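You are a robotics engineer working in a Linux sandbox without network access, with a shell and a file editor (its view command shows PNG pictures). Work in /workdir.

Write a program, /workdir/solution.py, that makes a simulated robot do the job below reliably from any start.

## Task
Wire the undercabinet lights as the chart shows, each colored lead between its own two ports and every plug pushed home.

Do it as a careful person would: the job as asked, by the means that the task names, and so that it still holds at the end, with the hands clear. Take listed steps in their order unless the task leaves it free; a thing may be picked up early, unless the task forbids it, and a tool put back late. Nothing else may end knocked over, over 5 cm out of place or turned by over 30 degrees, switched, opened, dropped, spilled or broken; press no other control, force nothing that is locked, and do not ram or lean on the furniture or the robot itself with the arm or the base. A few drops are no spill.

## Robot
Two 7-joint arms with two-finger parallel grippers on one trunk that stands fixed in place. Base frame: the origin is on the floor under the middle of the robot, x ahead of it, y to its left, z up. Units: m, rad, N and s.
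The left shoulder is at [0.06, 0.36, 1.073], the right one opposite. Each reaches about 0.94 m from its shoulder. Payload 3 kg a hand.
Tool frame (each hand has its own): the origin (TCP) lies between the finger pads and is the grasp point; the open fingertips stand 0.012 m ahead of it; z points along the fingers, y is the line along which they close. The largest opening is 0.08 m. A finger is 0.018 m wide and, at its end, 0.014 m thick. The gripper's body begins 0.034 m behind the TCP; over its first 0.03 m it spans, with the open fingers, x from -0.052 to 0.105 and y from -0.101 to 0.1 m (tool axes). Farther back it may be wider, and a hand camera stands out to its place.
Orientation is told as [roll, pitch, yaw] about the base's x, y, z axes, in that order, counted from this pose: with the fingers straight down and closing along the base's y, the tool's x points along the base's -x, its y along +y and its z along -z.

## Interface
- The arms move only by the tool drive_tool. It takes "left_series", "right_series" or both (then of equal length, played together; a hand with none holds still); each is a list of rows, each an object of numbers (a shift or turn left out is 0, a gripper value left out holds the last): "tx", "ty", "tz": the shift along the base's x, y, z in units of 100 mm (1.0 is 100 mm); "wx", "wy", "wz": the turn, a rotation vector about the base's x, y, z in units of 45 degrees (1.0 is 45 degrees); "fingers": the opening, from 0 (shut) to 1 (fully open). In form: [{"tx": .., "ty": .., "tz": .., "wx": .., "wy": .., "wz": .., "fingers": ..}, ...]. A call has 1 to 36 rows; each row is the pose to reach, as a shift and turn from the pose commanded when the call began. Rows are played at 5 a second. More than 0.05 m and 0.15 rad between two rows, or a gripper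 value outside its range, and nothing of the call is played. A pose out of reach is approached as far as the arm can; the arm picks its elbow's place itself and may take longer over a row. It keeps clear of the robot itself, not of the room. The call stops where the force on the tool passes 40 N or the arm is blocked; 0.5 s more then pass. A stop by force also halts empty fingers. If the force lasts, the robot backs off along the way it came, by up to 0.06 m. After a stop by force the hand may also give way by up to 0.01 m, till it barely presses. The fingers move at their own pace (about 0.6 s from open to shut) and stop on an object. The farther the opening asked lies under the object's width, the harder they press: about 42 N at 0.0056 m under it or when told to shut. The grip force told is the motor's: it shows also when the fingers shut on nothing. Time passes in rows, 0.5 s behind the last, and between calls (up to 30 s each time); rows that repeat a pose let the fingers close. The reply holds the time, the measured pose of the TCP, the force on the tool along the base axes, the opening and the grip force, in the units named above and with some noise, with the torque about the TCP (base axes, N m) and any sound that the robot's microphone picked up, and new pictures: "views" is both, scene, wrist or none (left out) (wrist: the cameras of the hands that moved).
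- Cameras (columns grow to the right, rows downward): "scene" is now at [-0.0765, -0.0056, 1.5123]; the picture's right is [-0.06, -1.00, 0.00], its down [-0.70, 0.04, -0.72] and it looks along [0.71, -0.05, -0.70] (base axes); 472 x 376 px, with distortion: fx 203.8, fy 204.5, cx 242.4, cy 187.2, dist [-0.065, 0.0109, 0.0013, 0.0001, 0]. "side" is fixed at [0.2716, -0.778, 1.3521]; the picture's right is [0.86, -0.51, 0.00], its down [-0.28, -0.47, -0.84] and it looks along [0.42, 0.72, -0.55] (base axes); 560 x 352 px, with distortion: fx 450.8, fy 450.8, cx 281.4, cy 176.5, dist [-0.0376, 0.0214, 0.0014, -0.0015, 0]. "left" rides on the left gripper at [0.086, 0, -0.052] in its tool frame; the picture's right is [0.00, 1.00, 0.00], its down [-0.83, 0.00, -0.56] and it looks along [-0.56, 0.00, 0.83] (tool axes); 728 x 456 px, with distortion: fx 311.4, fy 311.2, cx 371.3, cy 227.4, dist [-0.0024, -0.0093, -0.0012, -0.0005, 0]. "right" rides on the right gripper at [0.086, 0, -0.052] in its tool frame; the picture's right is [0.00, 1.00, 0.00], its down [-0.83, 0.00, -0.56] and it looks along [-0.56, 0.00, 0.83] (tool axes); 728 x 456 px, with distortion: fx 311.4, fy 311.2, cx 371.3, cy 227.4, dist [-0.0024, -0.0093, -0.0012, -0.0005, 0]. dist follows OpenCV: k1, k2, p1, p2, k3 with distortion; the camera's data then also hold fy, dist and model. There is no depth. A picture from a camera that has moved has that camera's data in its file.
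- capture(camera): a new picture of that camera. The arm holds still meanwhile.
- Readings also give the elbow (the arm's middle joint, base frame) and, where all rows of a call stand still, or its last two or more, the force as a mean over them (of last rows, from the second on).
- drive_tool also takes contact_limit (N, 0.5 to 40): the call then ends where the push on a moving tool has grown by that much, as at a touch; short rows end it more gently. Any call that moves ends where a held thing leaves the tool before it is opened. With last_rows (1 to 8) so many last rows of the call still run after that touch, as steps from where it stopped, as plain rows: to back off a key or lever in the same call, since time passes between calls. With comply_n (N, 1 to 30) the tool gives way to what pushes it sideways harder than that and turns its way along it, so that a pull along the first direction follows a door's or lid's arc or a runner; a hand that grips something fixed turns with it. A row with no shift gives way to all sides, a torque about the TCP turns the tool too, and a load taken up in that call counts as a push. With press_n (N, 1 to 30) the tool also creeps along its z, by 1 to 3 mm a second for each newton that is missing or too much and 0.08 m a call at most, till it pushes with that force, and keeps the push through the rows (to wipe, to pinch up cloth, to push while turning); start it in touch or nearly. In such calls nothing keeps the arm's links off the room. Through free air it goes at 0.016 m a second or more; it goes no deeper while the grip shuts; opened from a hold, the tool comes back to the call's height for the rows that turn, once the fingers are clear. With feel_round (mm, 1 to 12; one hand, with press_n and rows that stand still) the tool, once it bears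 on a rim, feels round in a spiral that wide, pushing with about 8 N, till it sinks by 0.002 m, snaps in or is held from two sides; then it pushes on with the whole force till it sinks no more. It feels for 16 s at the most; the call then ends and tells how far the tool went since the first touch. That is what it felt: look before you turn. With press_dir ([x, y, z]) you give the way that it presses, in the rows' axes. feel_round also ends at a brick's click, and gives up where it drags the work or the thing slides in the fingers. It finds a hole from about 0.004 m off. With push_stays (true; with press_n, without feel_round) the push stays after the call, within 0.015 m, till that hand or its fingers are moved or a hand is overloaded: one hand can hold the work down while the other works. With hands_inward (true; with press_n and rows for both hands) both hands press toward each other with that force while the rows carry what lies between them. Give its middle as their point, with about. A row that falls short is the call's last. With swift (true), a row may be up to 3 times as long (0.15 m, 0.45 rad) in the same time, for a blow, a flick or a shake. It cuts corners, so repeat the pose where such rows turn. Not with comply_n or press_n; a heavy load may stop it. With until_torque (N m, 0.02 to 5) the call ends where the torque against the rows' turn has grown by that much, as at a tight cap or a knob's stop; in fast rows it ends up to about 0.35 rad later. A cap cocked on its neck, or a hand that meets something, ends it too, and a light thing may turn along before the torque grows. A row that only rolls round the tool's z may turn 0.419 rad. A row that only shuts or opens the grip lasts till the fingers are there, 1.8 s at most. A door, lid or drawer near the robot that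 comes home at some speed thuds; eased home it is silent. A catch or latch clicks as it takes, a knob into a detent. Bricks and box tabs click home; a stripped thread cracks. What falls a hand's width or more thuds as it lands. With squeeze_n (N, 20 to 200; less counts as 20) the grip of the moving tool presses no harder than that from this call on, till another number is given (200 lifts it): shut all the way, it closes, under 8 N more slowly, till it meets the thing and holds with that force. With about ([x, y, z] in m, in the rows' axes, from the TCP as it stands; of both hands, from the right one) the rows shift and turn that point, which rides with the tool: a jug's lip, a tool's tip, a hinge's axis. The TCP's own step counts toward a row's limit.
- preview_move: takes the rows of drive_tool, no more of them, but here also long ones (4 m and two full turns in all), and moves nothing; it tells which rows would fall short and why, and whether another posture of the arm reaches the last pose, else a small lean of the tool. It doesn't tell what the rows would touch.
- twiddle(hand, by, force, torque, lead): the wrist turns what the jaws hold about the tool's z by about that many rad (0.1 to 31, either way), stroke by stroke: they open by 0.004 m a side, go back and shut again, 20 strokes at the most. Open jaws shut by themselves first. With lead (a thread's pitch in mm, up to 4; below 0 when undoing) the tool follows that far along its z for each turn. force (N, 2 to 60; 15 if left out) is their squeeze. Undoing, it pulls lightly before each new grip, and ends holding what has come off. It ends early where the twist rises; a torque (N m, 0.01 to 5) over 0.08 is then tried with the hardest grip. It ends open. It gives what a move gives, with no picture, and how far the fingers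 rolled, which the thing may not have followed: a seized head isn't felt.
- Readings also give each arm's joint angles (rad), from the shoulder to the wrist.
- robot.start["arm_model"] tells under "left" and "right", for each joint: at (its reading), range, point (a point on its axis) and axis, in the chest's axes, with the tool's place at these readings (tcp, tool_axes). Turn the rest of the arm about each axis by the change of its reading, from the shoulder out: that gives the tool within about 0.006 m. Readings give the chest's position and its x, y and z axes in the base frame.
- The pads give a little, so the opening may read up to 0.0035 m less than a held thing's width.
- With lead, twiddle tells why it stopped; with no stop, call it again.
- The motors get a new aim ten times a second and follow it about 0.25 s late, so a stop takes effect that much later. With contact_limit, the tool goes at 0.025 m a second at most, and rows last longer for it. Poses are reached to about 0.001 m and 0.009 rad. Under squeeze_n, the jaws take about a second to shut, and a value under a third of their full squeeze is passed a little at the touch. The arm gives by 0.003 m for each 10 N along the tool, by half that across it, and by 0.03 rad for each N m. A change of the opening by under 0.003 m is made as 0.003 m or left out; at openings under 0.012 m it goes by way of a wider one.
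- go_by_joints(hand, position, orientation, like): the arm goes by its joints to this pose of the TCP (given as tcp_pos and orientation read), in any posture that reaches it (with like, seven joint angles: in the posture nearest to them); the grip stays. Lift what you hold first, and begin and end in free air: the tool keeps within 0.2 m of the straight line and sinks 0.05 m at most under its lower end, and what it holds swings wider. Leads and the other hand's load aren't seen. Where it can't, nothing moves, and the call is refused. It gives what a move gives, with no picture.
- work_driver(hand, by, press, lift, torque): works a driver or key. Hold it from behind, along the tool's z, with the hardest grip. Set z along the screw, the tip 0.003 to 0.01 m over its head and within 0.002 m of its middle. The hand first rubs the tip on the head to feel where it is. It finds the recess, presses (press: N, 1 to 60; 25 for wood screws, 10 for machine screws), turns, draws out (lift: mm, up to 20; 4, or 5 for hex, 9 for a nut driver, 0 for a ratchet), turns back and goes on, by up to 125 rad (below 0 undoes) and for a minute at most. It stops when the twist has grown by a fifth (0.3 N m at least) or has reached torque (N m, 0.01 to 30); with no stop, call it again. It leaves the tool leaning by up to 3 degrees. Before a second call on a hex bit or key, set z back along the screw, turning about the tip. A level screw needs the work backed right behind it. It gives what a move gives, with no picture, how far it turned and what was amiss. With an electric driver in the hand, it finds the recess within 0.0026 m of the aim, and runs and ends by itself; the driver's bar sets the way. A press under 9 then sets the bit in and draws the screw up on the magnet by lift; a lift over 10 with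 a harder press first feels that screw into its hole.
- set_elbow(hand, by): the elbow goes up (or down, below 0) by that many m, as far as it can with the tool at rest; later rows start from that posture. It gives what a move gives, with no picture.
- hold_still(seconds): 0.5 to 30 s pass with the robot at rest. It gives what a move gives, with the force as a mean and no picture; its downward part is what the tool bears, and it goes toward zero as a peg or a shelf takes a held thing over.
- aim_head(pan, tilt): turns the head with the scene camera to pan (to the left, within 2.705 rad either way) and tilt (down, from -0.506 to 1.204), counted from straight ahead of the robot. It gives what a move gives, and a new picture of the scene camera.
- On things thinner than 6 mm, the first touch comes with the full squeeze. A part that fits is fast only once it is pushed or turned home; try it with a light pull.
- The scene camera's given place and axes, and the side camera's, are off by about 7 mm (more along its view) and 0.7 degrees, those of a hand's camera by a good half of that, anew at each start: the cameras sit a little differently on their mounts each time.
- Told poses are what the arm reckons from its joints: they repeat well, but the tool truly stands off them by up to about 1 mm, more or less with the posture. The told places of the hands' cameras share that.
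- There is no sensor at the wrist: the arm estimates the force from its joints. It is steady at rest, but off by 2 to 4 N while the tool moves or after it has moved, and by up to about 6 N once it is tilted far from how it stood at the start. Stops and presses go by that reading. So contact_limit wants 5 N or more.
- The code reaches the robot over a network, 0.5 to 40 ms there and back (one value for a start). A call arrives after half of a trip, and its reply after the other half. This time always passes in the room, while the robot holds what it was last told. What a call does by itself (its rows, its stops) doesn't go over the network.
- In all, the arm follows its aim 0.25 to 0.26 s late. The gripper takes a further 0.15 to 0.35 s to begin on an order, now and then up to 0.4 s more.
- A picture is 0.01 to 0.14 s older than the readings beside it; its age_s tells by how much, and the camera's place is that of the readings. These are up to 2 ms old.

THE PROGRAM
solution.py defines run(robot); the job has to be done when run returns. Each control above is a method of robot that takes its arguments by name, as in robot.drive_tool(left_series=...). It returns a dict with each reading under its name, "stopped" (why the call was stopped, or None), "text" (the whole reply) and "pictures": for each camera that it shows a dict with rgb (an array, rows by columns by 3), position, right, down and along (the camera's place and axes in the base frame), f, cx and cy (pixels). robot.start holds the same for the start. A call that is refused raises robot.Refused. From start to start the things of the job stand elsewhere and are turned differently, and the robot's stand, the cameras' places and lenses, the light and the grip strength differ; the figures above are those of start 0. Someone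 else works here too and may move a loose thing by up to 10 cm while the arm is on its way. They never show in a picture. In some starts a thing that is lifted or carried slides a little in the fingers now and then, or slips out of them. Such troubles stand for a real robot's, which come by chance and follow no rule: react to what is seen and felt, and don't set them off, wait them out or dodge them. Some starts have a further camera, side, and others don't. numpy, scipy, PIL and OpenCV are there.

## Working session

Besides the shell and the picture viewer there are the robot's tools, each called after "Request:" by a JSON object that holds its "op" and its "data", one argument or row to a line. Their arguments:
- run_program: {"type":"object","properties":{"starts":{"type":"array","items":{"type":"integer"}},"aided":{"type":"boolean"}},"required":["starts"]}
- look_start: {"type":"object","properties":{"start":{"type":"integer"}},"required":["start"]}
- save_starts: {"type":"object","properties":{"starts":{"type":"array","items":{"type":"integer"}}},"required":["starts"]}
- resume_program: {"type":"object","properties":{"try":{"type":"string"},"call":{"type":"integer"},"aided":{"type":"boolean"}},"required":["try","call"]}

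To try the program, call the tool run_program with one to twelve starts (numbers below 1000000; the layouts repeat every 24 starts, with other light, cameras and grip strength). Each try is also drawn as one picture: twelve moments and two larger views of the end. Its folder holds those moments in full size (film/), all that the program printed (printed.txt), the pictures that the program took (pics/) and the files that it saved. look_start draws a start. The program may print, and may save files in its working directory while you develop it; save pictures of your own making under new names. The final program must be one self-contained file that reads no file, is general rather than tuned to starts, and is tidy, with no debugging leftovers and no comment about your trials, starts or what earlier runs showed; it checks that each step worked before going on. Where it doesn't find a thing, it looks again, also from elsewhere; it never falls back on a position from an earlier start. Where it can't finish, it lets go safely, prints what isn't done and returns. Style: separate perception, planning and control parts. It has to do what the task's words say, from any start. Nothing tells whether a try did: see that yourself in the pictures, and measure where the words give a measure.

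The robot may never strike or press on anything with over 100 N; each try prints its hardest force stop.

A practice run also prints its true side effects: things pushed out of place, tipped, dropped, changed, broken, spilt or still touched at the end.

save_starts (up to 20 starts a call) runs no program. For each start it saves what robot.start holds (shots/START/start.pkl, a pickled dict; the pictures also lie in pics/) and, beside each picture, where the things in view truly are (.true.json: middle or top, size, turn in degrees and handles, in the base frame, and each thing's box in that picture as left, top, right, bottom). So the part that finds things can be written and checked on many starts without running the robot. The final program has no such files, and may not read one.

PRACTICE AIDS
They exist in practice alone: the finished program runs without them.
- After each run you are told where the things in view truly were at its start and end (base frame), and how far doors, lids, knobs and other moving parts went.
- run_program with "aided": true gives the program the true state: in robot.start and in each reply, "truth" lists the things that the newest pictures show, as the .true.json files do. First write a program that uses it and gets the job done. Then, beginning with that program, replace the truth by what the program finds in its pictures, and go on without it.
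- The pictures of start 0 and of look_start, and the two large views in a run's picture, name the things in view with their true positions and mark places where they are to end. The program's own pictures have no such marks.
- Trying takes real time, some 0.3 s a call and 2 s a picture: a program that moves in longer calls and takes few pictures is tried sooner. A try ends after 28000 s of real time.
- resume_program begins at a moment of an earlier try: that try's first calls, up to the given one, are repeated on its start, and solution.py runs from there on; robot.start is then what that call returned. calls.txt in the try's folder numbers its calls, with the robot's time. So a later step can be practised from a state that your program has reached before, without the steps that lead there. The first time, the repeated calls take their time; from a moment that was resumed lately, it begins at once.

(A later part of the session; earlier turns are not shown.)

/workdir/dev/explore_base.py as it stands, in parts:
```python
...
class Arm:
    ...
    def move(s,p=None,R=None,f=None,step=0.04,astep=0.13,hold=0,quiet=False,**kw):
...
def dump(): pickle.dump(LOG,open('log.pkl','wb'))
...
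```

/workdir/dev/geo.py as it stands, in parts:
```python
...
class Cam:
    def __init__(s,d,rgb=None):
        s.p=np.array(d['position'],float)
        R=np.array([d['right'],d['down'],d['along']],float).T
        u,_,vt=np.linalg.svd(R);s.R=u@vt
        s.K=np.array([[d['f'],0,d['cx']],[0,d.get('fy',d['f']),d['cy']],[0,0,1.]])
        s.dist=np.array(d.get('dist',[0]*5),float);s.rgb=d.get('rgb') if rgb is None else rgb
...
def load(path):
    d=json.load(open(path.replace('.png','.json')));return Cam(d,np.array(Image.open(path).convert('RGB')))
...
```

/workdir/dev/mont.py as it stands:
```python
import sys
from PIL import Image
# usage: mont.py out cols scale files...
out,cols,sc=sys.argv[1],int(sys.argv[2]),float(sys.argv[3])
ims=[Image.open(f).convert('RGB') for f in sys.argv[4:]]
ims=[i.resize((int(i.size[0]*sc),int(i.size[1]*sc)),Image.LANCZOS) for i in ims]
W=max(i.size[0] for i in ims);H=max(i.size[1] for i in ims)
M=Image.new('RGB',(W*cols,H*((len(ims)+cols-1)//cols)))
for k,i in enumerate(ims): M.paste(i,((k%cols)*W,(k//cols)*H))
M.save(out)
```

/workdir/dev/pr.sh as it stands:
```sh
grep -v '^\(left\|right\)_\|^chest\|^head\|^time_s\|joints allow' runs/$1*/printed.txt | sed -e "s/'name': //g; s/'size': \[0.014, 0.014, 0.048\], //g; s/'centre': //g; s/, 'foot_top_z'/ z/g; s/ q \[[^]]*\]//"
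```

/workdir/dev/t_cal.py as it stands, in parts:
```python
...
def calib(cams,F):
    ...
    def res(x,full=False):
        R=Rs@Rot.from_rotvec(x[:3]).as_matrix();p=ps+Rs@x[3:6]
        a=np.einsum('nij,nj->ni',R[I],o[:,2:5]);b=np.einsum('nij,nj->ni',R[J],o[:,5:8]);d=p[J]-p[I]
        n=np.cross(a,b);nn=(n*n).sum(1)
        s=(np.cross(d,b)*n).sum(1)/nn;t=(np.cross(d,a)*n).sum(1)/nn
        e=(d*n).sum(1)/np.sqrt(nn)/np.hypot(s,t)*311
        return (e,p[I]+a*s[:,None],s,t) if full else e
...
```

```bash
cd /workdir; ls runs; stat -c '%y %n' runs/*/solution.py | cut -c12-19,36-; bash dev/pr.sh 007 | cut -c1-150
```

```text
003_start0
004_start0
005_start0
006_start0
007_start1
007_start12
007_start13
007_start14
007_start4
007_start9
09:44:42 runs/003_start0/solution.py
09:47:51 runs/004_start0/solution.py
09:53:39 runs/005_start0/solution.py
10:14:26 runs/006_start0/solution.py
10:25:34 runs/007_start1/solution.py
10:25:34 runs/007_start12/solution.py
10:25:34 runs/007_start13/solution.py
10:26:14 runs/007_start14/solution.py
10:26:20 runs/007_start4/solution.py
10:25:33 runs/007_start9/solution.py
runs/007_start1/printed.txt:left t 1.6 err [ 0.  -0.1 -0.2] aerr [0. 0. 0.] p [0.6, 0.1418, 0.9898] F [-1.2, 0.7, 0.5] w 0.0801 0.0 stop None
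runs/007_start1/printed.txt:right t 1.6 err [ 0.4  0.1 -0.5] aerr [ 0.   0.  -0.1] p [0.6004, -0.238, 0.9895] F [-1.6, -1.1, 1.0] w 0.0801 0.1 stop No
runs/007_start1/printed.txt:left t 3.5 err [-0.4  0.1  0.2] aerr [0.1 0.1 0. ] p [0.6796, 0.072, 0.9502] F [0.3, 0.6, -0.1] w 0.0801 0.1 stop None
runs/007_start1/printed.txt:right t 3.5 err [-0.3 -0.1 -0.3] aerr [ 0.  -0.1 -0. ] p [0.6797, -0.3082, 0.9497] F [-0.4, 0.0, 0.5] w 0.0801 0.1 stop No
runs/007_start1/printed.txt:left t 5.3 err [-0.3  0.2 -0.1] aerr [-0.2  0.  -0.2] p [0.6997, 0.1421, 0.8799] F [0.5, -1.5, 0.4] w 0.0801 0.1 stop None
runs/007_start1/printed.txt:right t 5.3 err [0.2 0.5 0.2] aerr [-0.1 -0.2  0.1] p [0.7002, -0.2376, 0.8802] F [0.7, -1.0, 0.6] w 0.0801 0.0 stop None
runs/007_start1/printed.txt:left t 7.1 err [ 0.   0.2 -0.2] aerr [-0.1 -0.2 -0.1] p [0.68, 0.2121, 0.9498] F [0.0, -0.2, -0.9] w 0.0801 0.1 stop None
runs/007_start1/printed.txt:right t 7.1 err [-0.2  0.3  0.2] aerr [ 0.  -0.2  0. ] p [0.6798, -0.1678, 0.9502] F [-0.2, 0.8, -0.2] w 0.0801 0.1 stop N
runs/007_start1/printed.txt:left t 9.2 err [ 0.4 -0.1  0.5] aerr [-0.1 -0.1  0.1] p [0.7204, 0.1418, 0.9605] F [-0.1, 1.5, 0.7] w 0.0801 0.1 stop None
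runs/007_start1/printed.txt:right t 9.2 err [0.  0.2 0. ] aerr [ 0.1 -0.   0.2] p [0.72, -0.2379, 0.96] F [0.0, 0.5, 0.0] w 0.0801 0.0 stop None
runs/007_start1/printed.txt:left t 11.5 err [-0.4  0.6  0. ] aerr [ 0.   0.1 -0.1] p [0.6196, 0.2525, 0.97] F [-0.1, -0.2, -1.4] w 0.0801 0.1 stop Non
runs/007_start1/printed.txt:right t 11.5 err [ 0.1 -0.3  0.1] aerr [0.1 0.  0.1] p [0.7201, -0.0784, 1.0001] F [-0.4, 0.3, -0.1] w 0.0801 0.1 stop Non
runs/007_start12/printed.txt:left t 1.8 err [ 0.3  1.  -0.4] aerr [0.  0.1 0. ] p [0.6003, 0.073, 0.9896] F [0.9, 2.0, 0.1] w 0.08 0.1 stop None
runs/007_start12/printed.txt:right t 1.8 err [ 0.1 -0.2  0.2] aerr [0.  0.1 0. ] p [0.6001, -0.3082, 0.9902] F [2.0, 0.0, -1.6] w 0.08 0.1 stop None
runs/007_start12/printed.txt:left t 3.7 err [ 0.3  0.5 -0.1] aerr [-0.2 -0.1  0.2] p [0.6803, 0.0025, 0.9499] F [0.7, 2.5, -1.0] w 0.08 0.0 stop None
runs/007_start12/printed.txt:right t 3.7 err [-0.3 -0.5 -0.2] aerr [-0.1  0.2 -0.1] p [0.6797, -0.3785, 0.9498] F [1.8, 0.3, 0.3] w 0.08 0.1 stop None
runs/007_start12/printed.txt:left t 5.6 err [-0.5 -0.5  0.2] aerr [ 0.1 -0.1  0. ] p [0.6995, 0.0715, 0.8802] F [1.9, 3.0, 0.5] w 0.08 0.1 stop None
runs/007_start12/printed.txt:right t 5.6 err [-0.1 -0.5  0.3] aerr [-0.1  0.1  0.1] p [0.6999, -0.3085, 0.8803] F [0.6, 2.2, -1.2] w 0.08 0.1 stop Non
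runs/007_start12/printed.txt:left t 7.3 err [ 0.  -0.   0.2] aerr [ 0.1  0.  -0.2] p [0.68, 0.142, 0.9502] F [1.8, 3.2, 0.3] w 0.08 0.0 stop None
runs/007_start12/printed.txt:right t 7.3 err [-0.3 -0.   0.3] aerr [-0.2 -0.  -0. ] p [0.6797, -0.238, 0.9503] F [1.2, -0.2, -0.2] w 0.08 0.1 stop Non
runs/007_start12/printed.txt:left t 9.5 err [0.1 0.2 0. ] aerr [ 0.2 -0.2  0.1] p [0.7201, 0.0722, 0.96] F [1.0, 3.7, -1.1] w 0.08 0.0 stop None
runs/007_start12/printed.txt:right t 9.5 err [ 0.  -0.8  0.2] aerr [ 0.   0.  -0.2] p [0.72, -0.3088, 0.9602] F [2.4, 0.0, -0.4] w 0.08 0.1 stop None
runs/007_start12/printed.txt:left t 11.6 err [-0.2  0.5  0.2] aerr [-0.1 -0.1 -0. ] p [0.6198, 0.1825, 0.9702] F [0.7, 3.0, -1.6] w 0.08 0.0 stop None
runs/007_start12/printed.txt:right t 11.6 err [ 0.  -0.   0.3] aerr [ 0.   0.1 -0.1] p [0.72, -0.148, 1.0003] F [2.4, -0.2, -0.1] w 0.08 0.2 stop None
runs/007_start13/printed.txt:left t 1.4 err [ 0.  -0.1 -0.7] aerr [0.  0.  0.1] p [0.6, 0.1092, 0.9893] F [-1.1, 0.4, -1.1] w 0.08 0.0 stop None
runs/007_start13/printed.txt:right t 1.4 err [-0.2 -0.2 -0.1] aerr [0. 0. 0.] p [0.5998, -0.2709, 0.9899] F [1.1, 0.7, -1.2] w 0.08 0.0 stop None
runs/007_start13/printed.txt:left t 3.9 err [ 0.1  0.8 -0.3] aerr [ 0.1  0.1 -0.2] p [0.6801, 0.0401, 0.9497] F [0.0, 1.7, 0.8] w 0.08 0.0 stop None
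runs/007_start13/printed.txt:right t 3.9 err [0.  0.6 0.2] aerr [-0.  -0.2 -0. ] p [0.68, -0.3401, 0.9502] F [-0.2, 1.0, -0.1] w 0.08 0.0 stop None
runs/007_start13/printed.txt:left t 6.5 err [-0.1 -0.4 -0.1] aerr [-0.2 -0.2  0. ] p [0.6999, 0.1089, 0.8799] F [-0.8, 1.6, -1.3] w 0.08 0.1 stop None
runs/007_start13/printed.txt:right t 6.5 err [ 0.5 -0.3  0.4] aerr [0.2 0.2 0.1] p [0.7005, -0.271, 0.8804] F [-0.2, 0.3, 0.4] w 0.08 0.1 stop None
runs/007_start13/printed.txt:left t 8.4 err [ 0.4 -0.6 -0.4] aerr [-0.2  0.1 -0.2] p [0.6804, 0.1787, 0.9496] F [-1.2, 1.0, 0.0] w 0.08 0.1 stop None
runs/007_start13/printed.txt:right t 8.4 err [ 0.2 -0.2  1.1] aerr [0.1 0.2 0.1] p [0.6802, -0.2009, 0.9511] F [0.1, 0.1, 0.8] w 0.08 0.1 stop None
runs/007_start13/printed.txt:left t 10.5 err [ 0.6 -0.  -0.2] aerr [-0.1 -0.2 -0. ] p [0.7206, 0.1093, 0.9598] F [-0.2, 1.5, 0.0] w 0.08 0.1 stop None
runs/007_start13/printed.txt:right t 10.5 err [ 0.3 -0.3  0.7] aerr [-0.   0.3  0.1] p [0.7203, -0.271, 0.9607] F [0.2, 0.0, -1.3] w 0.08 0.0 stop Non
runs/007_start13/printed.txt:left t 12.8 err [ 0.1  0.  -0.5] aerr [0.  0.  0.1] p [0.6201, 0.2193, 0.9695] F [-1.4, 0.8, 0.2] w 0.08 0.1 stop None
runs/007_start13/printed.txt:right t 12.8 err [-0.3 -0.2  0.7] aerr [ 0.   0.2 -0.2] p [0.7197, -0.1109, 1.0007] F [0.8, 1.0, 0.3] w 0.08 0.0 stop Non
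runs/007_start14/printed.txt:left t 1.7 err [-0.3  0.3 -0.6] aerr [ 0.  -0.1  0. ] p [0.5997, 0.2206, 0.9894] F [-0.4, -0.9, -0.4] w 0.08 0.1 stop Non
runs/007_start14/printed.txt:right t 1.7 err [ 0.1 -0.2 -0.3] aerr [ 0.   0.1 -0.1] p [0.6001, -0.1599, 0.9897] F [0.9, -0.6, 0.5] w 0.08 0.1 stop Non
runs/007_start14/printed.txt:left t 4.2 err [-0.7  0.7 -0.5] aerr [ 0.1 -0.1  0.1] p [0.6793, 0.151, 0.9495] F [0.5, -0.4, 0.9] w 0.08 0.1 stop None
runs/007_start14/printed.txt:right t 4.2 err [0.2 0.8 0.3] aerr [-0.1 -0.1 -0. ] p [0.6802, -0.2289, 0.9503] F [0.6, -1.6, -0.1] w 0.08 0.1 stop None
runs/007_start14/printed.txt:left t 6.2 err [-0.6  0.9  0. ] aerr [ 0.2 -0.   0.2] p [0.6994, 0.2212, 0.88] F [0.8, -1.4, 1.1] w 0.08 0.1 stop None
runs/007_start14/printed.txt:right t 6.2 err [0.1 0.6 0.3] aerr [-0.2  0.   0.2] p [0.7001, -0.1591, 0.8803] F [1.0, -1.1, -0.7] w 0.08 0.0 stop None
runs/007_start14/printed.txt:left t 8.7 err [-0.5  0.7 -0.3] aerr [-0.2  0.1 -0.1] p [0.6795, 0.291, 0.9497] F [1.0, -1.0, -0.1] w 0.08 0.0 stop None
runs/007_start14/printed.txt:right t 8.7 err [0.  0.1 0. ] aerr [-0.3  0.1  0.3] p [0.68, -0.0896, 0.95] F [0.1, -0.1, 0.1] w 0.08 0.0 stop None
runs/007_start14/printed.txt:left t 11.4 err [-0.7  0.6 -0.1] aerr [-0.1 -0.1  0. ] p [0.7193, 0.2209, 0.9599] F [-0.7, 1.6, 0.0] w 0.08 0.0 stop None
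runs/007_start14/printed.txt:right t 11.4 err [0.5 0.1 0. ] aerr [ 0.1  0.  -0. ] p [0.7205, -0.1596, 0.96] F [0.4, -0.2, -1.3] w 0.08 0.1 stop None
runs/007_start14/printed.txt:left t 13.7 err [-0.4  0.5  0.1] aerr [ 0.1 -0.   0.3] p [0.6196, 0.3308, 0.9701] F [0.0, -0.5, -0.1] w 0.08 0.0 stop Non
runs/007_start14/printed.txt:right t 13.7 err [0.5 0.2 0.1] aerr [-0.2  0.2  0.1] p [0.7205, 0.0005, 1.0001] F [-0.2, -0.9, -0.6] w 0.08 0.0 stop None
runs/007_start4/printed.txt:left t 1.5 err [-0.3  0.4 -0.1] aerr [ 0.   0.  -0.1] p [0.5997, 0.1587, 0.9899] F [-2.1, -0.1, -0.3] w 0.08 0.0 stop None
runs/007_start4/printed.txt:right t 1.5 err [0.2 0.5 0. ] aerr [ 0.   0.  -0.1] p [0.6002, -0.2212, 0.99] F [2.6, 0.7, 0.3] w 0.08 0.0 stop None
runs/007_start4/printed.txt:left t 3.4 err [ 0.2  0.2 -0.2] aerr [ 0.3 -0.2  0. ] p [0.6802, 0.0885, 0.9498] F [-1.5, 2.0, -0.8] w 0.08 0.0 stop None
runs/007_start4/printed.txt:right t 3.4 err [0.1 0.1 0.3] aerr [-0.2 -0.2 -0.1] p [0.6801, -0.2916, 0.9503] F [0.7, 0.4, 0.7] w 0.08 0.2 stop None
runs/007_start4/printed.txt:left t 5.3 err [-0.6  0.3  0. ] aerr [-0.2  0.  -0.1] p [0.6994, 0.1586, 0.88] F [0.9, 0.2, -0.3] w 0.08 0.0 stop None
runs/007_start4/printed.txt:right t 5.3 err [0.6 0.4 0.3] aerr [-0.1 -0.1 -0. ] p [0.7006, -0.2213, 0.8803] F [2.3, 0.7, -0.4] w 0.08 0.1 stop None
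runs/007_start4/printed.txt:left t 7.2 err [-0.3 -0.1  0. ] aerr [-0.4 -0.1  0. ] p [0.6797, 0.2282, 0.95] F [-0.9, 0.7, -0.6] w 0.08 0.1 stop None
runs/007_start4/printed.txt:right t 7.2 err [-0.5  0.4 -0.4] aerr [-0.2 -0.3  0.1] p [0.6795, -0.1513, 0.9496] F [2.1, 0.3, 0.1] w 0.08 0.1 stop None
runs/007_start4/printed.txt:left t 9.2 err [-0.2  0.3 -0.1] aerr [ 0.1 -0.2  0.1] p [0.7198, 0.1586, 0.9599] F [-0.7, 0.1, 0.7] w 0.08 0.1 stop None
runs/007_start4/printed.txt:right t 9.2 err [0.4 0.3 0.8] aerr [ 0.2 -0.1  0.2] p [0.7204, -0.2214, 0.9608] F [1.0, 0.4, 1.0] w 0.08 0.1 stop None
runs/007_start4/printed.txt:left t 11.4 err [-0.2  0.8 -0.4] aerr [-0.1  0.2  0.1] p [0.6198, 0.2691, 0.9696] F [-1.2, 0.6, -0.3] w 0.08 0.0 stop None
runs/007_start4/printed.txt:right t 11.4 err [ 0.   0.6 -0.2] aerr [-0.   0.   0.1] p [0.72, -0.0611, 0.9998] F [2.0, 0.8, -0.9] w 0.08 0.0 stop None
runs/007_start9/printed.txt:left t 1.4 err [-0.5  0.3  0.6] aerr [0. 0. 0.] p [0.5995, 0.1463, 0.9906] F [-0.2, 2.9, -1.0] w 0.0799 0.1 stop None
runs/007_start9/printed.txt:right t 1.4 err [ 0.   0.6 -0.1] aerr [0.  0.1 0. ] p [0.6, -0.2334, 0.9899] F [0.3, -1.0, -0.8] w 0.0799 0.1 stop None
runs/007_start9/printed.txt:left t 3.2 err [-0.3 -0.   0.1] aerr [0.1 0.1 0.2] p [0.6797, 0.076, 0.9501] F [1.0, 0.6, -0.9] w 0.0799 0.1 stop None
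runs/007_start9/printed.txt:right t 3.2 err [ 0.3 -0.  -0.1] aerr [-0.  -0.2 -0. ] p [0.6803, -0.304, 0.9499] F [0.1, -0.3, 0.1] w 0.0799 0.1 stop Non
runs/007_start9/printed.txt:left t 5.2 err [-0.6 -0.   0.3] aerr [ 0.2  0.1 -0. ] p [0.6994, 0.146, 0.8803] F [0.7, -0.3, -0.4] w 0.0799 0.1 stop None
runs/007_start9/printed.txt:right t 5.2 err [ 0.1 -0.6 -0.7] aerr [ 0.   0.  -0.2] p [0.7001, -0.2346, 0.8793] F [-0.2, -1.8, -1.0] w 0.0799 0.1 stop 
runs/007_start9/printed.txt:left t 6.9 err [-0.3 -0.4  0. ] aerr [ 0.1 -0.3 -0.1] p [0.6797, 0.2156, 0.95] F [0.2, 2.4, -0.9] w 0.0799 0.1 stop None
runs/007_start9/printed.txt:right t 6.9 err [-0.5  0.3 -0.1] aerr [ 0.1 -0.2 -0.1] p [0.6795, -0.1637, 0.9499] F [-1.3, -1.5, -0.8] w 0.0799 0.1 stop 
runs/007_start9/printed.txt:left t 8.9 err [-0.1 -0.  -0.4] aerr [0.2 0.2 0.1] p [0.7199, 0.146, 0.9596] F [-1.8, 2.4, -1.9] w 0.0799 0.1 stop None
runs/007_start9/printed.txt:right t 8.9 err [ 0.1 -0.2  0.1] aerr [ 0.1  0.1 -0.1] p [0.7201, -0.2342, 0.9601] F [1.2, 0.3, -1.6] w 0.0799 0.1 stop No
runs/007_start9/printed.txt:left t 11.0 err [-0.3  0.9 -0.7] aerr [ 0.2 -0.2  0. ] p [0.6197, 0.2569, 0.9693] F [-0.5, 0.9, -0.4] w 0.0799 0.1 stop No
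runs/007_start9/printed.txt:right t 11.0 err [-0.4  1.1  0.2] aerr [-0.1  0.2  0.3] p [0.7196, -0.0729, 1.0002] F [-0.4, -3.4, -1.3] w 0.0799 0.0 stop
```

```bash
cd /workdir
python3 dev/mont.py v/a.png 3 0.75 $(for s in 1 4 9 12 13 14; do ls runs/007_start$s/pics/*left.png | sed -n 2p;  done; for s in 1 4 9 12 13 14; do ls runs/007_start$s/pics/*right.png | sed -n 6p;  done)
```

```text
(no output)
```

View /workdir/v/a.png

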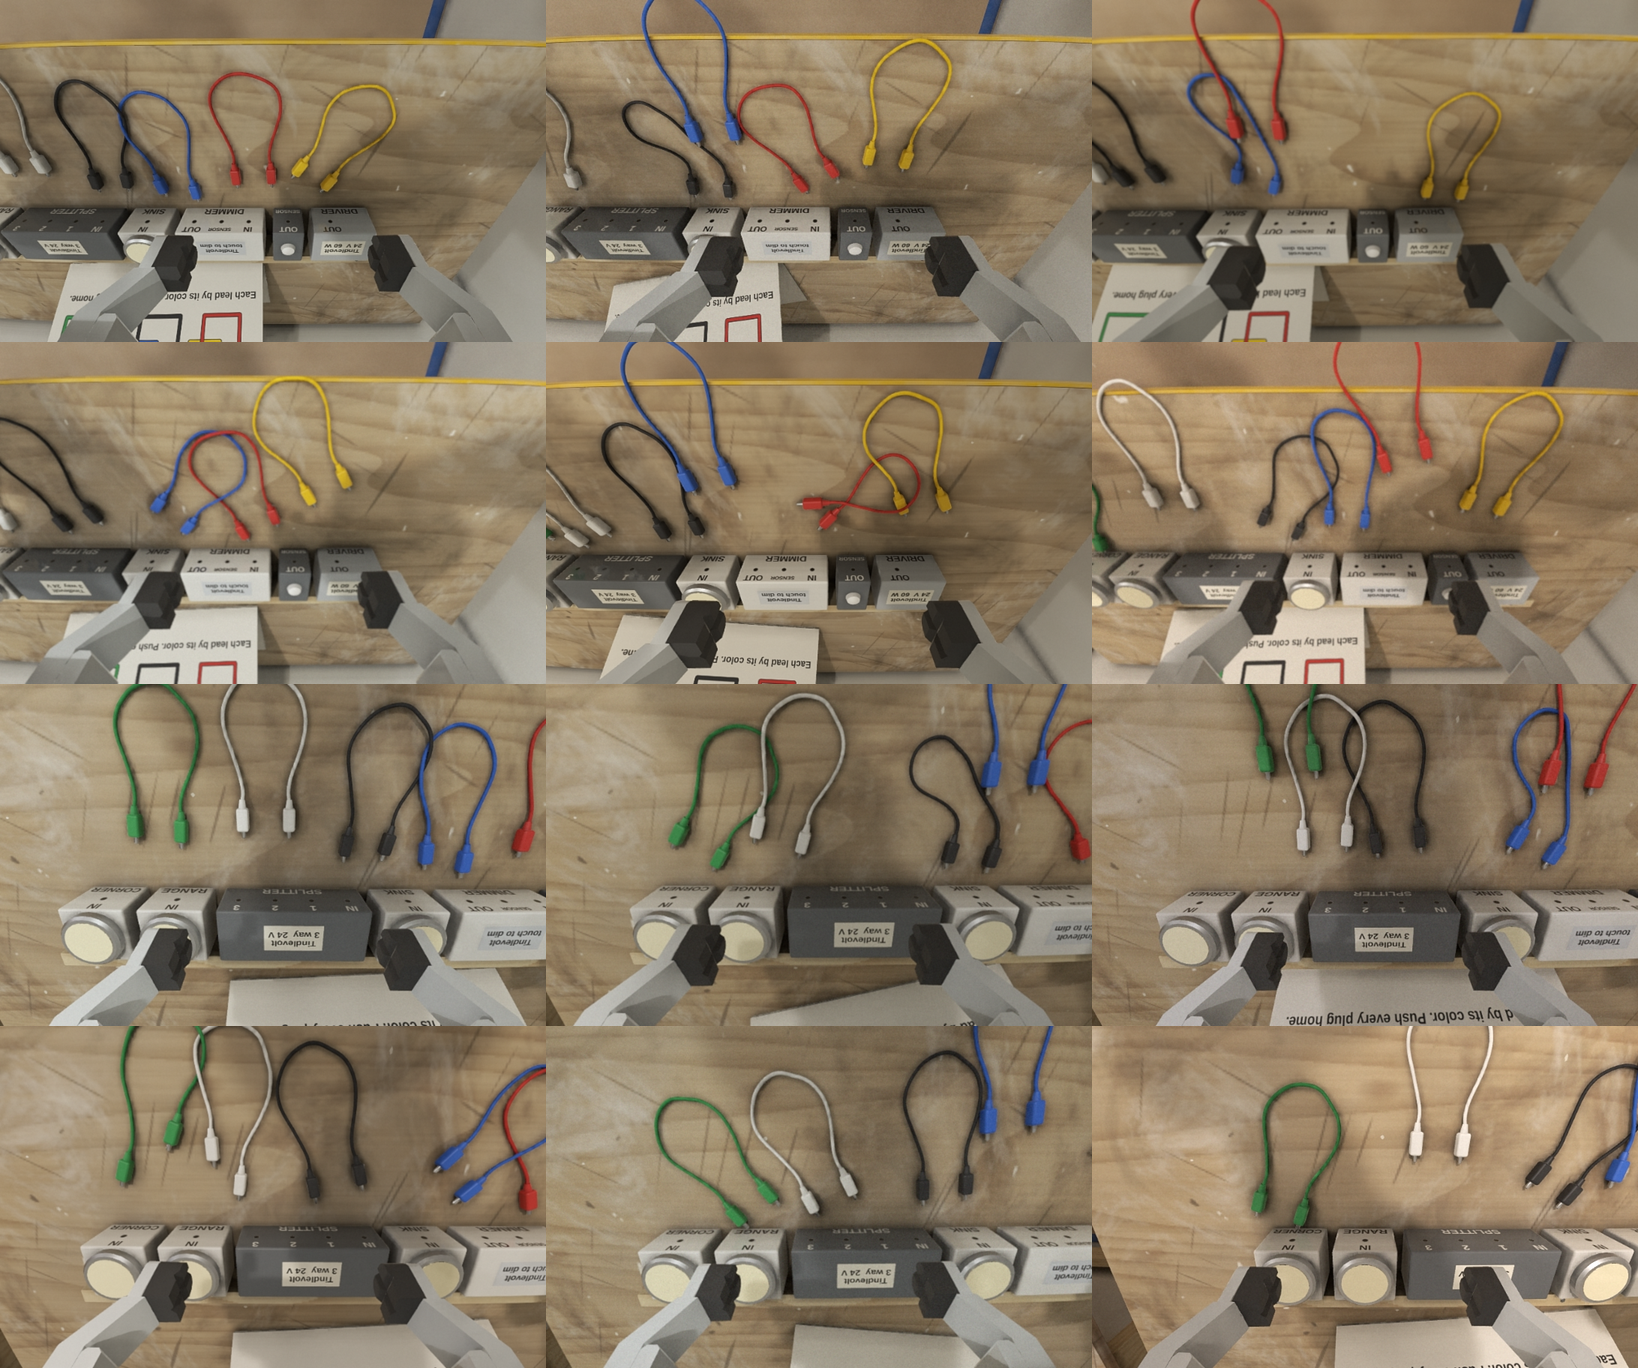

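```bash
mkdir -p /workdir/dev/src; cd /workdir/dev; cat > src/00_head.py <<'E'
"""Wire the undercabinet lights as the chart shows.

The two hand cameras calibrate themselves, find the bench, the row of ports and the
chart, and then survey the leads before every move.  A planner picks the next plug so
that wired leads cover loose plugs as little as possible; a plug that cannot be taken
where it lies is first moved to a free place.

Unless a name says otherwise, places are given in the bench frame: x into the ports
(zero at the devices' fronts), y to the left along the row, z up from the bench top.
"""
import itertools
from dataclasses import dataclass, field, replace
from functools import cached_property

import cv2
import numpy as np
from scipy import ndimage
from scipy.optimize import least_squares
from scipy.spatial.transform import Rotation

# --------------------------------------------------------------------------------------
# Sizes of the parts (m) and plain geometry
# --------------------------------------------------------------------------------------

COLOURS = ("red", "yellow", "green", "blue", "black", "white")
SIDES = ("left", "right")

PLUG_HALF = 0.007  # half the width of a plug's square body
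PLUG_FRONT = 0.0145  # this and the next three: along the plug's axis, from its middle
PLUG_REAR = -0.0115
PIN_TIP = 0.024
SLEEVE_END = -0.024
CORD_RADIUS = 0.0023
HOLE_RADIUS = 0.0032
DEVICE_TOP = 0.074

UP = np.array([0.0, 0.0, 1.0])
FINGERS_DOWN = np.diag([-1.0, 1.0, -1.0])


class Trouble(Exception):
    """Something that the job needs could not be found or done."""


def unit(v):
    v = np.asarray(v, float)
    return v / np.maximum(np.linalg.norm(v, axis=-1, keepdims=True), 1e-12)


def wrap(angle):
    return (angle + np.pi) % (2 * np.pi) - np.pi


def frame(heading=0.0, rise=0.0, roll=0.0):
    """Axes whose x has this heading, rises by this angle and is rolled about itself."""
    angles = np.stack(np.broadcast_arrays(heading, np.negative(rise), roll), -1)
    return Rotation.from_euler("ZYX", angles).as_matrix()


def tool_axes(heading=0.0, tilt=0.0, roll=0.0):
    """Tool axes with the fingers down, leaning by tilt toward the heading."""
    return frame(heading, 0.0, roll) @ frame(0.0, tilt) @ FINGERS_DOWN


def turn_between(start, end):
    return Rotation.from_matrix(end @ start.T).as_rotvec()


def resample(points, count):
    """Evenly spaced points along a polyline."""
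    run = np.r_[0.0, np.cumsum(np.linalg.norm(np.diff(points, axis=0), axis=1))]
    at = np.linspace(0.0, run[-1], count)
    return np.stack([np.interp(at, run, column) for column in points.T], 1)


def path_length(points):
    return np.linalg.norm(np.diff(points, axis=-2), axis=-1).sum(-1)


def ramp(value, zero_at, one_at):
    return np.clip((value - zero_at) / (one_at - zero_at), 0.0, 1.0)


@dataclass(frozen=True, eq=False)
class Pose:
    """A place and a set of axes (columns)."""

    p: np.ndarray
    axes: np.ndarray

    def __matmul__(self, other):
        return Pose(self.apply(other.p), self.axes @ other.axes)

    def apply(self, points):
        return np.asarray(points) @ self.axes.T + self.p

    def inverse(self):
        return Pose(-self.p @ self.axes, self.axes.T)

    def shifted(self, shift):
        return Pose(self.p + shift, self.axes)

    @property
    def heading(self):
        return np.arctan2(self.axes[1, 0], self.axes[0, 0])


SAME_PLACE = Pose(np.zeros(3), np.eye(3))


E
cat > src/10_view.py <<'E'
# --------------------------------------------------------------------------------------
# Perception: pictures and the cameras' mounts
# --------------------------------------------------------------------------------------


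def sample(image, pixels):
    """Bilinear samples of an image at pixel places of any shape; zero outside it."""
    flat = np.asarray(pixels, np.float32).reshape(-1, 2)
    padded = np.zeros((-(-len(flat) // 1024) * 1024, 2), np.float32)
    padded[:len(flat)] = flat
    values = cv2.remap(image, padded.reshape(-1, 1024, 2), None, cv2.INTER_LINEAR)
    tail = image.shape[2:]
    return values.reshape((-1,) + tail)[:len(flat)].reshape(pixels.shape[:-1] + tail)


def told_camera_pose(picture):
    u, _, vt = np.linalg.svd(np.array([picture[k] for k in ("right", "down", "along")]).T)
    return Pose(np.array(picture["position"], float), u @ vt)


class View:
    """An undistorted picture of a hand camera, with the camera's pose."""

    CAMERA_IN_TOOL = Pose(np.array([0.086, 0.0, -0.052]),
                          np.array([[0.0, -0.828, -0.561], [1.0, 0.0, 0.0], [0.0, -0.561, 0.828]]))

    def __init__(self, picture, opening, mount=SAME_PLACE, base=SAME_PLACE):
        self.matrix = np.array([[picture["f"], 0.0, picture["cx"]],
                                [0.0, picture.get("fy", picture["f"]), picture["cy"]],
                                [0.0, 0.0, 1.0]])
        self.rgb = cv2.undistort(np.ascontiguousarray(picture["rgb"]), self.matrix,
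                                 np.array(picture.get("dist", np.zeros(5)), float))
        self.told = told_camera_pose(picture)
        self.opening = opening
        self.place(mount, base)

    def place(self, mount, base=SAME_PLACE):
        """Apply the mount's correction; base is the robot's base in the working frame."""
        self.mount = mount
        self.pose = base @ self.told @ mount
        for name in ("clear", "chances"):
            self.__dict__.pop(name, None)

    def project(self, points, pose=None):
        pose = pose or self.pose
        local = (np.asarray(points) - pose.p) @ pose.axes
        depth = np.maximum(local[..., 2:], 1e-4)
        return local[..., :2] / depth * self.matrix.diagonal()[:2] + self.matrix[:2, 2]

    def local_rays(self, pixels):
        flat = (np.asarray(pixels, float) - self.matrix[:2, 2]) / self.matrix.diagonal()[:2]
        return unit(np.concatenate([flat, np.ones(flat.shape[:-1] + (1,))], -1))

    def rays(self, pixels):
        return self.local_rays(pixels) @ self.pose.axes.T

    def pixels_per_metre(self, point):
        return self.matrix[0, 0] / max((point - self.pose.p) @ self.pose.axes[:, 2], 1e-3)

    def flatten(self, image, origin, step_right, step_down, size):
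        """The image as it lies on a plane; size is (columns, rows)."""
        grid = np.stack([step_right, step_down, np.asarray(origin) - self.pose.p], 1)
        return cv2.warpPerspective(image, self.matrix @ self.pose.axes.T @ grid, size,
                                   flags=cv2.INTER_LINEAR | cv2.WARP_INVERSE_MAP)

    @cached_property
    def clear(self):
        """One where the picture is not hidden by the hand's own fingers."""
        mask = np.zeros(self.rgb.shape[:2], np.float32)
        mask[3:-3, 3:-3] = 1.0
        camera = self.CAMERA_IN_TOOL @ self.mount
        inner = self.opening / 2 - 0.001
        for sign, (low, high) in itertools.product((-1, 1), ((0, 1), (1, 2))):
            levels = ((0.0135, 0.0, 0.017), (-0.007, 0.0, 0.017), (-0.036, 0.009, 0.034))
            corners = [(x, sign * (inner + y), z) for z, *ys in (levels[low], levels[high])
                       for y in ys for x in (-0.011, 0.011)]
            outline = cv2.convexHull(self.project(corners, camera).round().astype(np.int32))
            cv2.fillConvexPoly(mask, outline, 0.0)
        return mask

    @cached_property
    def chances(self):
        """For each lead colour, how much each pixel looks like it."""
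        return colour_chances(self)


class FeatureMatches:
    """Features that pairs of views of one camera have in common."""

    def __init__(self, views):
        self.views = views
        sift = cv2.SIFT_create(1500, contrastThreshold=0.012, enable_precise_upscale=True)
        found = []
        for view in views:
            mask = cv2.erode(view.clear, np.ones((25, 25))).astype(np.uint8)
            points, codes = sift.detectAndCompute(cv2.cvtColor(view.rgb, cv2.COLOR_RGB2GRAY), mask)
            found.append((view.local_rays(np.reshape([k.pt for k in points], (-1, 2))), codes))
        rows = []
        for i, j in itertools.combinations(range(len(views)), 2):
            if min(len(found[i][0]), len(found[j][0])) < 2:
                continue
            for best, second in cv2.BFMatcher().knnMatch(found[i][1], found[j][1], k=2):
                if best.distance < 0.75 * second.distance:
                    rows.append(np.r_[i, j, found[i][0][best.queryIdx], found[j][0][best.trainIdx]])
        if len(rows) < 150:
            raise Trouble("too few features to calibrate a hand camera")
        rows = np.array(rows)
        self.first, self.second = rows[:, 0].astype(int), rows[:, 1].astype(int)
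        self.first_rays, self.second_rays = rows[:, 2:5], rows[:, 5:8]

    def meet(self, mount):
        """Where each pair of rays meets, by how many pixels they miss, and which are usable."""
        poses = [view.told @ mount for view in self.views]
        axes, places = np.array([q.axes for q in poses]), np.array([q.p for q in poses])
        a = np.einsum("nij,nj->ni", axes[self.first], self.first_rays)
        b = np.einsum("nij,nj->ni", axes[self.second], self.second_rays)
        baseline = places[self.second] - places[self.first]
        normal = np.cross(a, b)
        square = (normal ** 2).sum(1) + 1e-12
        s = (np.cross(baseline, b) * normal).sum(1) / square
        t = (np.cross(baseline, a) * normal).sum(1) / square
        gap = (baseline * normal).sum(1) / np.sqrt(square)
        miss = gap / (np.hypot(s, t) + 1e-9) * self.views[0].matrix[0, 0]
        usable = (np.minimum(s, t) > 0.05) & (np.maximum(s, t) < 0.7) & (square > 0.01)
        return places[self.first] + a * s[:, None], miss, usable


def calibrate_mount(views):
    """The camera's offset from its told pose, and the points it saw (base frame)."""
    matches = FeatureMatches(views)

    def mount(x):
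        return Pose(x[3:], Rotation.from_rotvec(x[:3]).as_matrix())

    x = np.zeros(6)
    spread = np.repeat([0.02, 0.01], 3)
    for tolerance in (24.0, 9.0, 3.0, 1.8):
        _, miss, usable = matches.meet(mount(x))
        keep = usable & (abs(miss) < tolerance)
        x = least_squares(lambda x: np.r_[matches.meet(mount(x))[1][keep], x / spread], x,
                          loss="soft_l1", f_scale=tolerance / 6, x_scale=spread).x
    points, miss, usable = matches.meet(mount(x))
    keep = usable & (abs(miss) < 1.2)
    if keep.sum() < max(100, 0.4 * usable.sum()):
        raise Trouble("the views of a hand camera do not agree")
    return mount(x), points[keep]


E
cat > lib.py <<'E'
import glob,json,pickle,os,sys,time
from PIL import Image
HERE=os.path.dirname(os.path.abspath(__file__))
for _f in sorted(glob.glob(HERE+'/src/*.py')): exec(compile(open(_f).read(),_f,'exec'))
def picture(path):
    d=json.load(open(path.replace('.png','.json')));d['rgb']=np.array(Image.open(path).convert('RGB'));return d
def truth(s):
    T={}
    for f in glob.glob(f'{HERE}/../shots/{s%24}/pics/*.true.json'):
        for t in json.load(open(f))['things']:
            if 'plug' in t['name']: T[(t['name'].split()[0],tuple(t['centre']))]=t
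    return [(k[0],np.array(k[1]),np.radians(t['yaw']+90),t['tilt']) for k,t in T.items()]
def save(im,name='a'): Image.fromarray(np.clip(im,0,255).astype(np.uint8)).save(f'{HERE}/../v/{name}.png')
E
cat > t1.py <<'E'
from lib import *
out={}
for s in (1,4,9,12,13,14):
    out[s]={}
    for side in SIDES:
        t=time.time()
        V=[View(picture(f),0.08) for f in sorted(glob.glob(f'../runs/007_start{s}/pics/*{side}.png'))]
        m,P=calibrate_mount(V)
        z=P[(P[:,0]>0.56)&(P[:,0]<0.78)&(abs(P[:,2]-0.74)<0.006),2]
        F=P[(abs(P[:,0]-0.80)<0.006)&(P[:,2]>0.745)&(P[:,2]<0.795)]
        print(s,side,len(P),np.round(m.p*1000,1),np.round(np.degrees(Rotation.from_matrix(m.axes).as_rotvec()),2),'z %.4f'%np.median(z),len(z),'x %.4f'%np.median(F[:,0]),len(F),'%.1fs'%(time.time()-t))
        out[s][side]=(m.p,m.axes,P)
pickle.dump(out,open('cal007.pkl','wb'))
E
python3 t1.py; cd ..; python3 - <<'E'
from PIL import Image
import glob
M=Image.new('RGB',(728*2,456*2))
for k,s in enumerate((1,4,12,14)):
    M.paste(Image.open(sorted(glob.glob(f'runs/007_start{s}/pics/*right.png'))[-1]).rotate(180),((k%2)*728,(k//2)*456))
M.save('v/a.png')
E
```

```text
1 left 1398 [-0.1  1.  -5.2] [-0.07 -0.2   0.09] z 0.7391 806 x 0.8006 157 1.0s
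1 right 1126 [-2.3  0.5  4.9] [-0.01  0.37 -0.19] z 0.7393 267 x 0.7993 186 1.0s
4 left 869 [-4.5  2.   2.5] [-0.4   0.17 -0.19] z 0.7400 380 x 0.8006 185 0.9s
4 right 1010 [2.9 2.3 3.2] [-0.05  0.32  0.01] z 0.7402 266 x 0.7996 175 1.0s
9 left 1563 [4.  1.7 6.2] [-0.26  0.28  0.47] z 0.7412 725 x 0.8001 327 0.9s
9 right 985 [-0.8 -2.  -3.1] [ 0.46 -0.42  0.14] z 0.7403 231 x 0.7991 191 0.9s
12 left 993 [ 2.3  5.  -2. ] [-0.24  0.54 -0.02] z 0.7408 387 x 0.7999 231 1.0s
12 right 1219 [-2.7  2.3  1. ] [-0.39  0.06 -0.35] z 0.7389 444 x 0.7986 186 0.9s
13 left 1282 [-0.6 -2.5  9.4] [ 0.09  0.2  -0.01] z 0.7403 609 x 0.8012 198 0.9s
13 right 988 [-1.2  1.1 -4.4] [-0.32  0.37  0.51] z 0.7401 275 x 0.8000 197 0.9s
14 left 1343 [ 3.1 -0.  -7.9] [ 0.29 -0.02  0.11] z 0.7413 507 x 0.8008 257 1.0s
14 right 894 [-0.4  0.7 -0.2] [ 0.03  0.37 -0.09] z 0.7396 339 x 0.8000 135 0.9s
```

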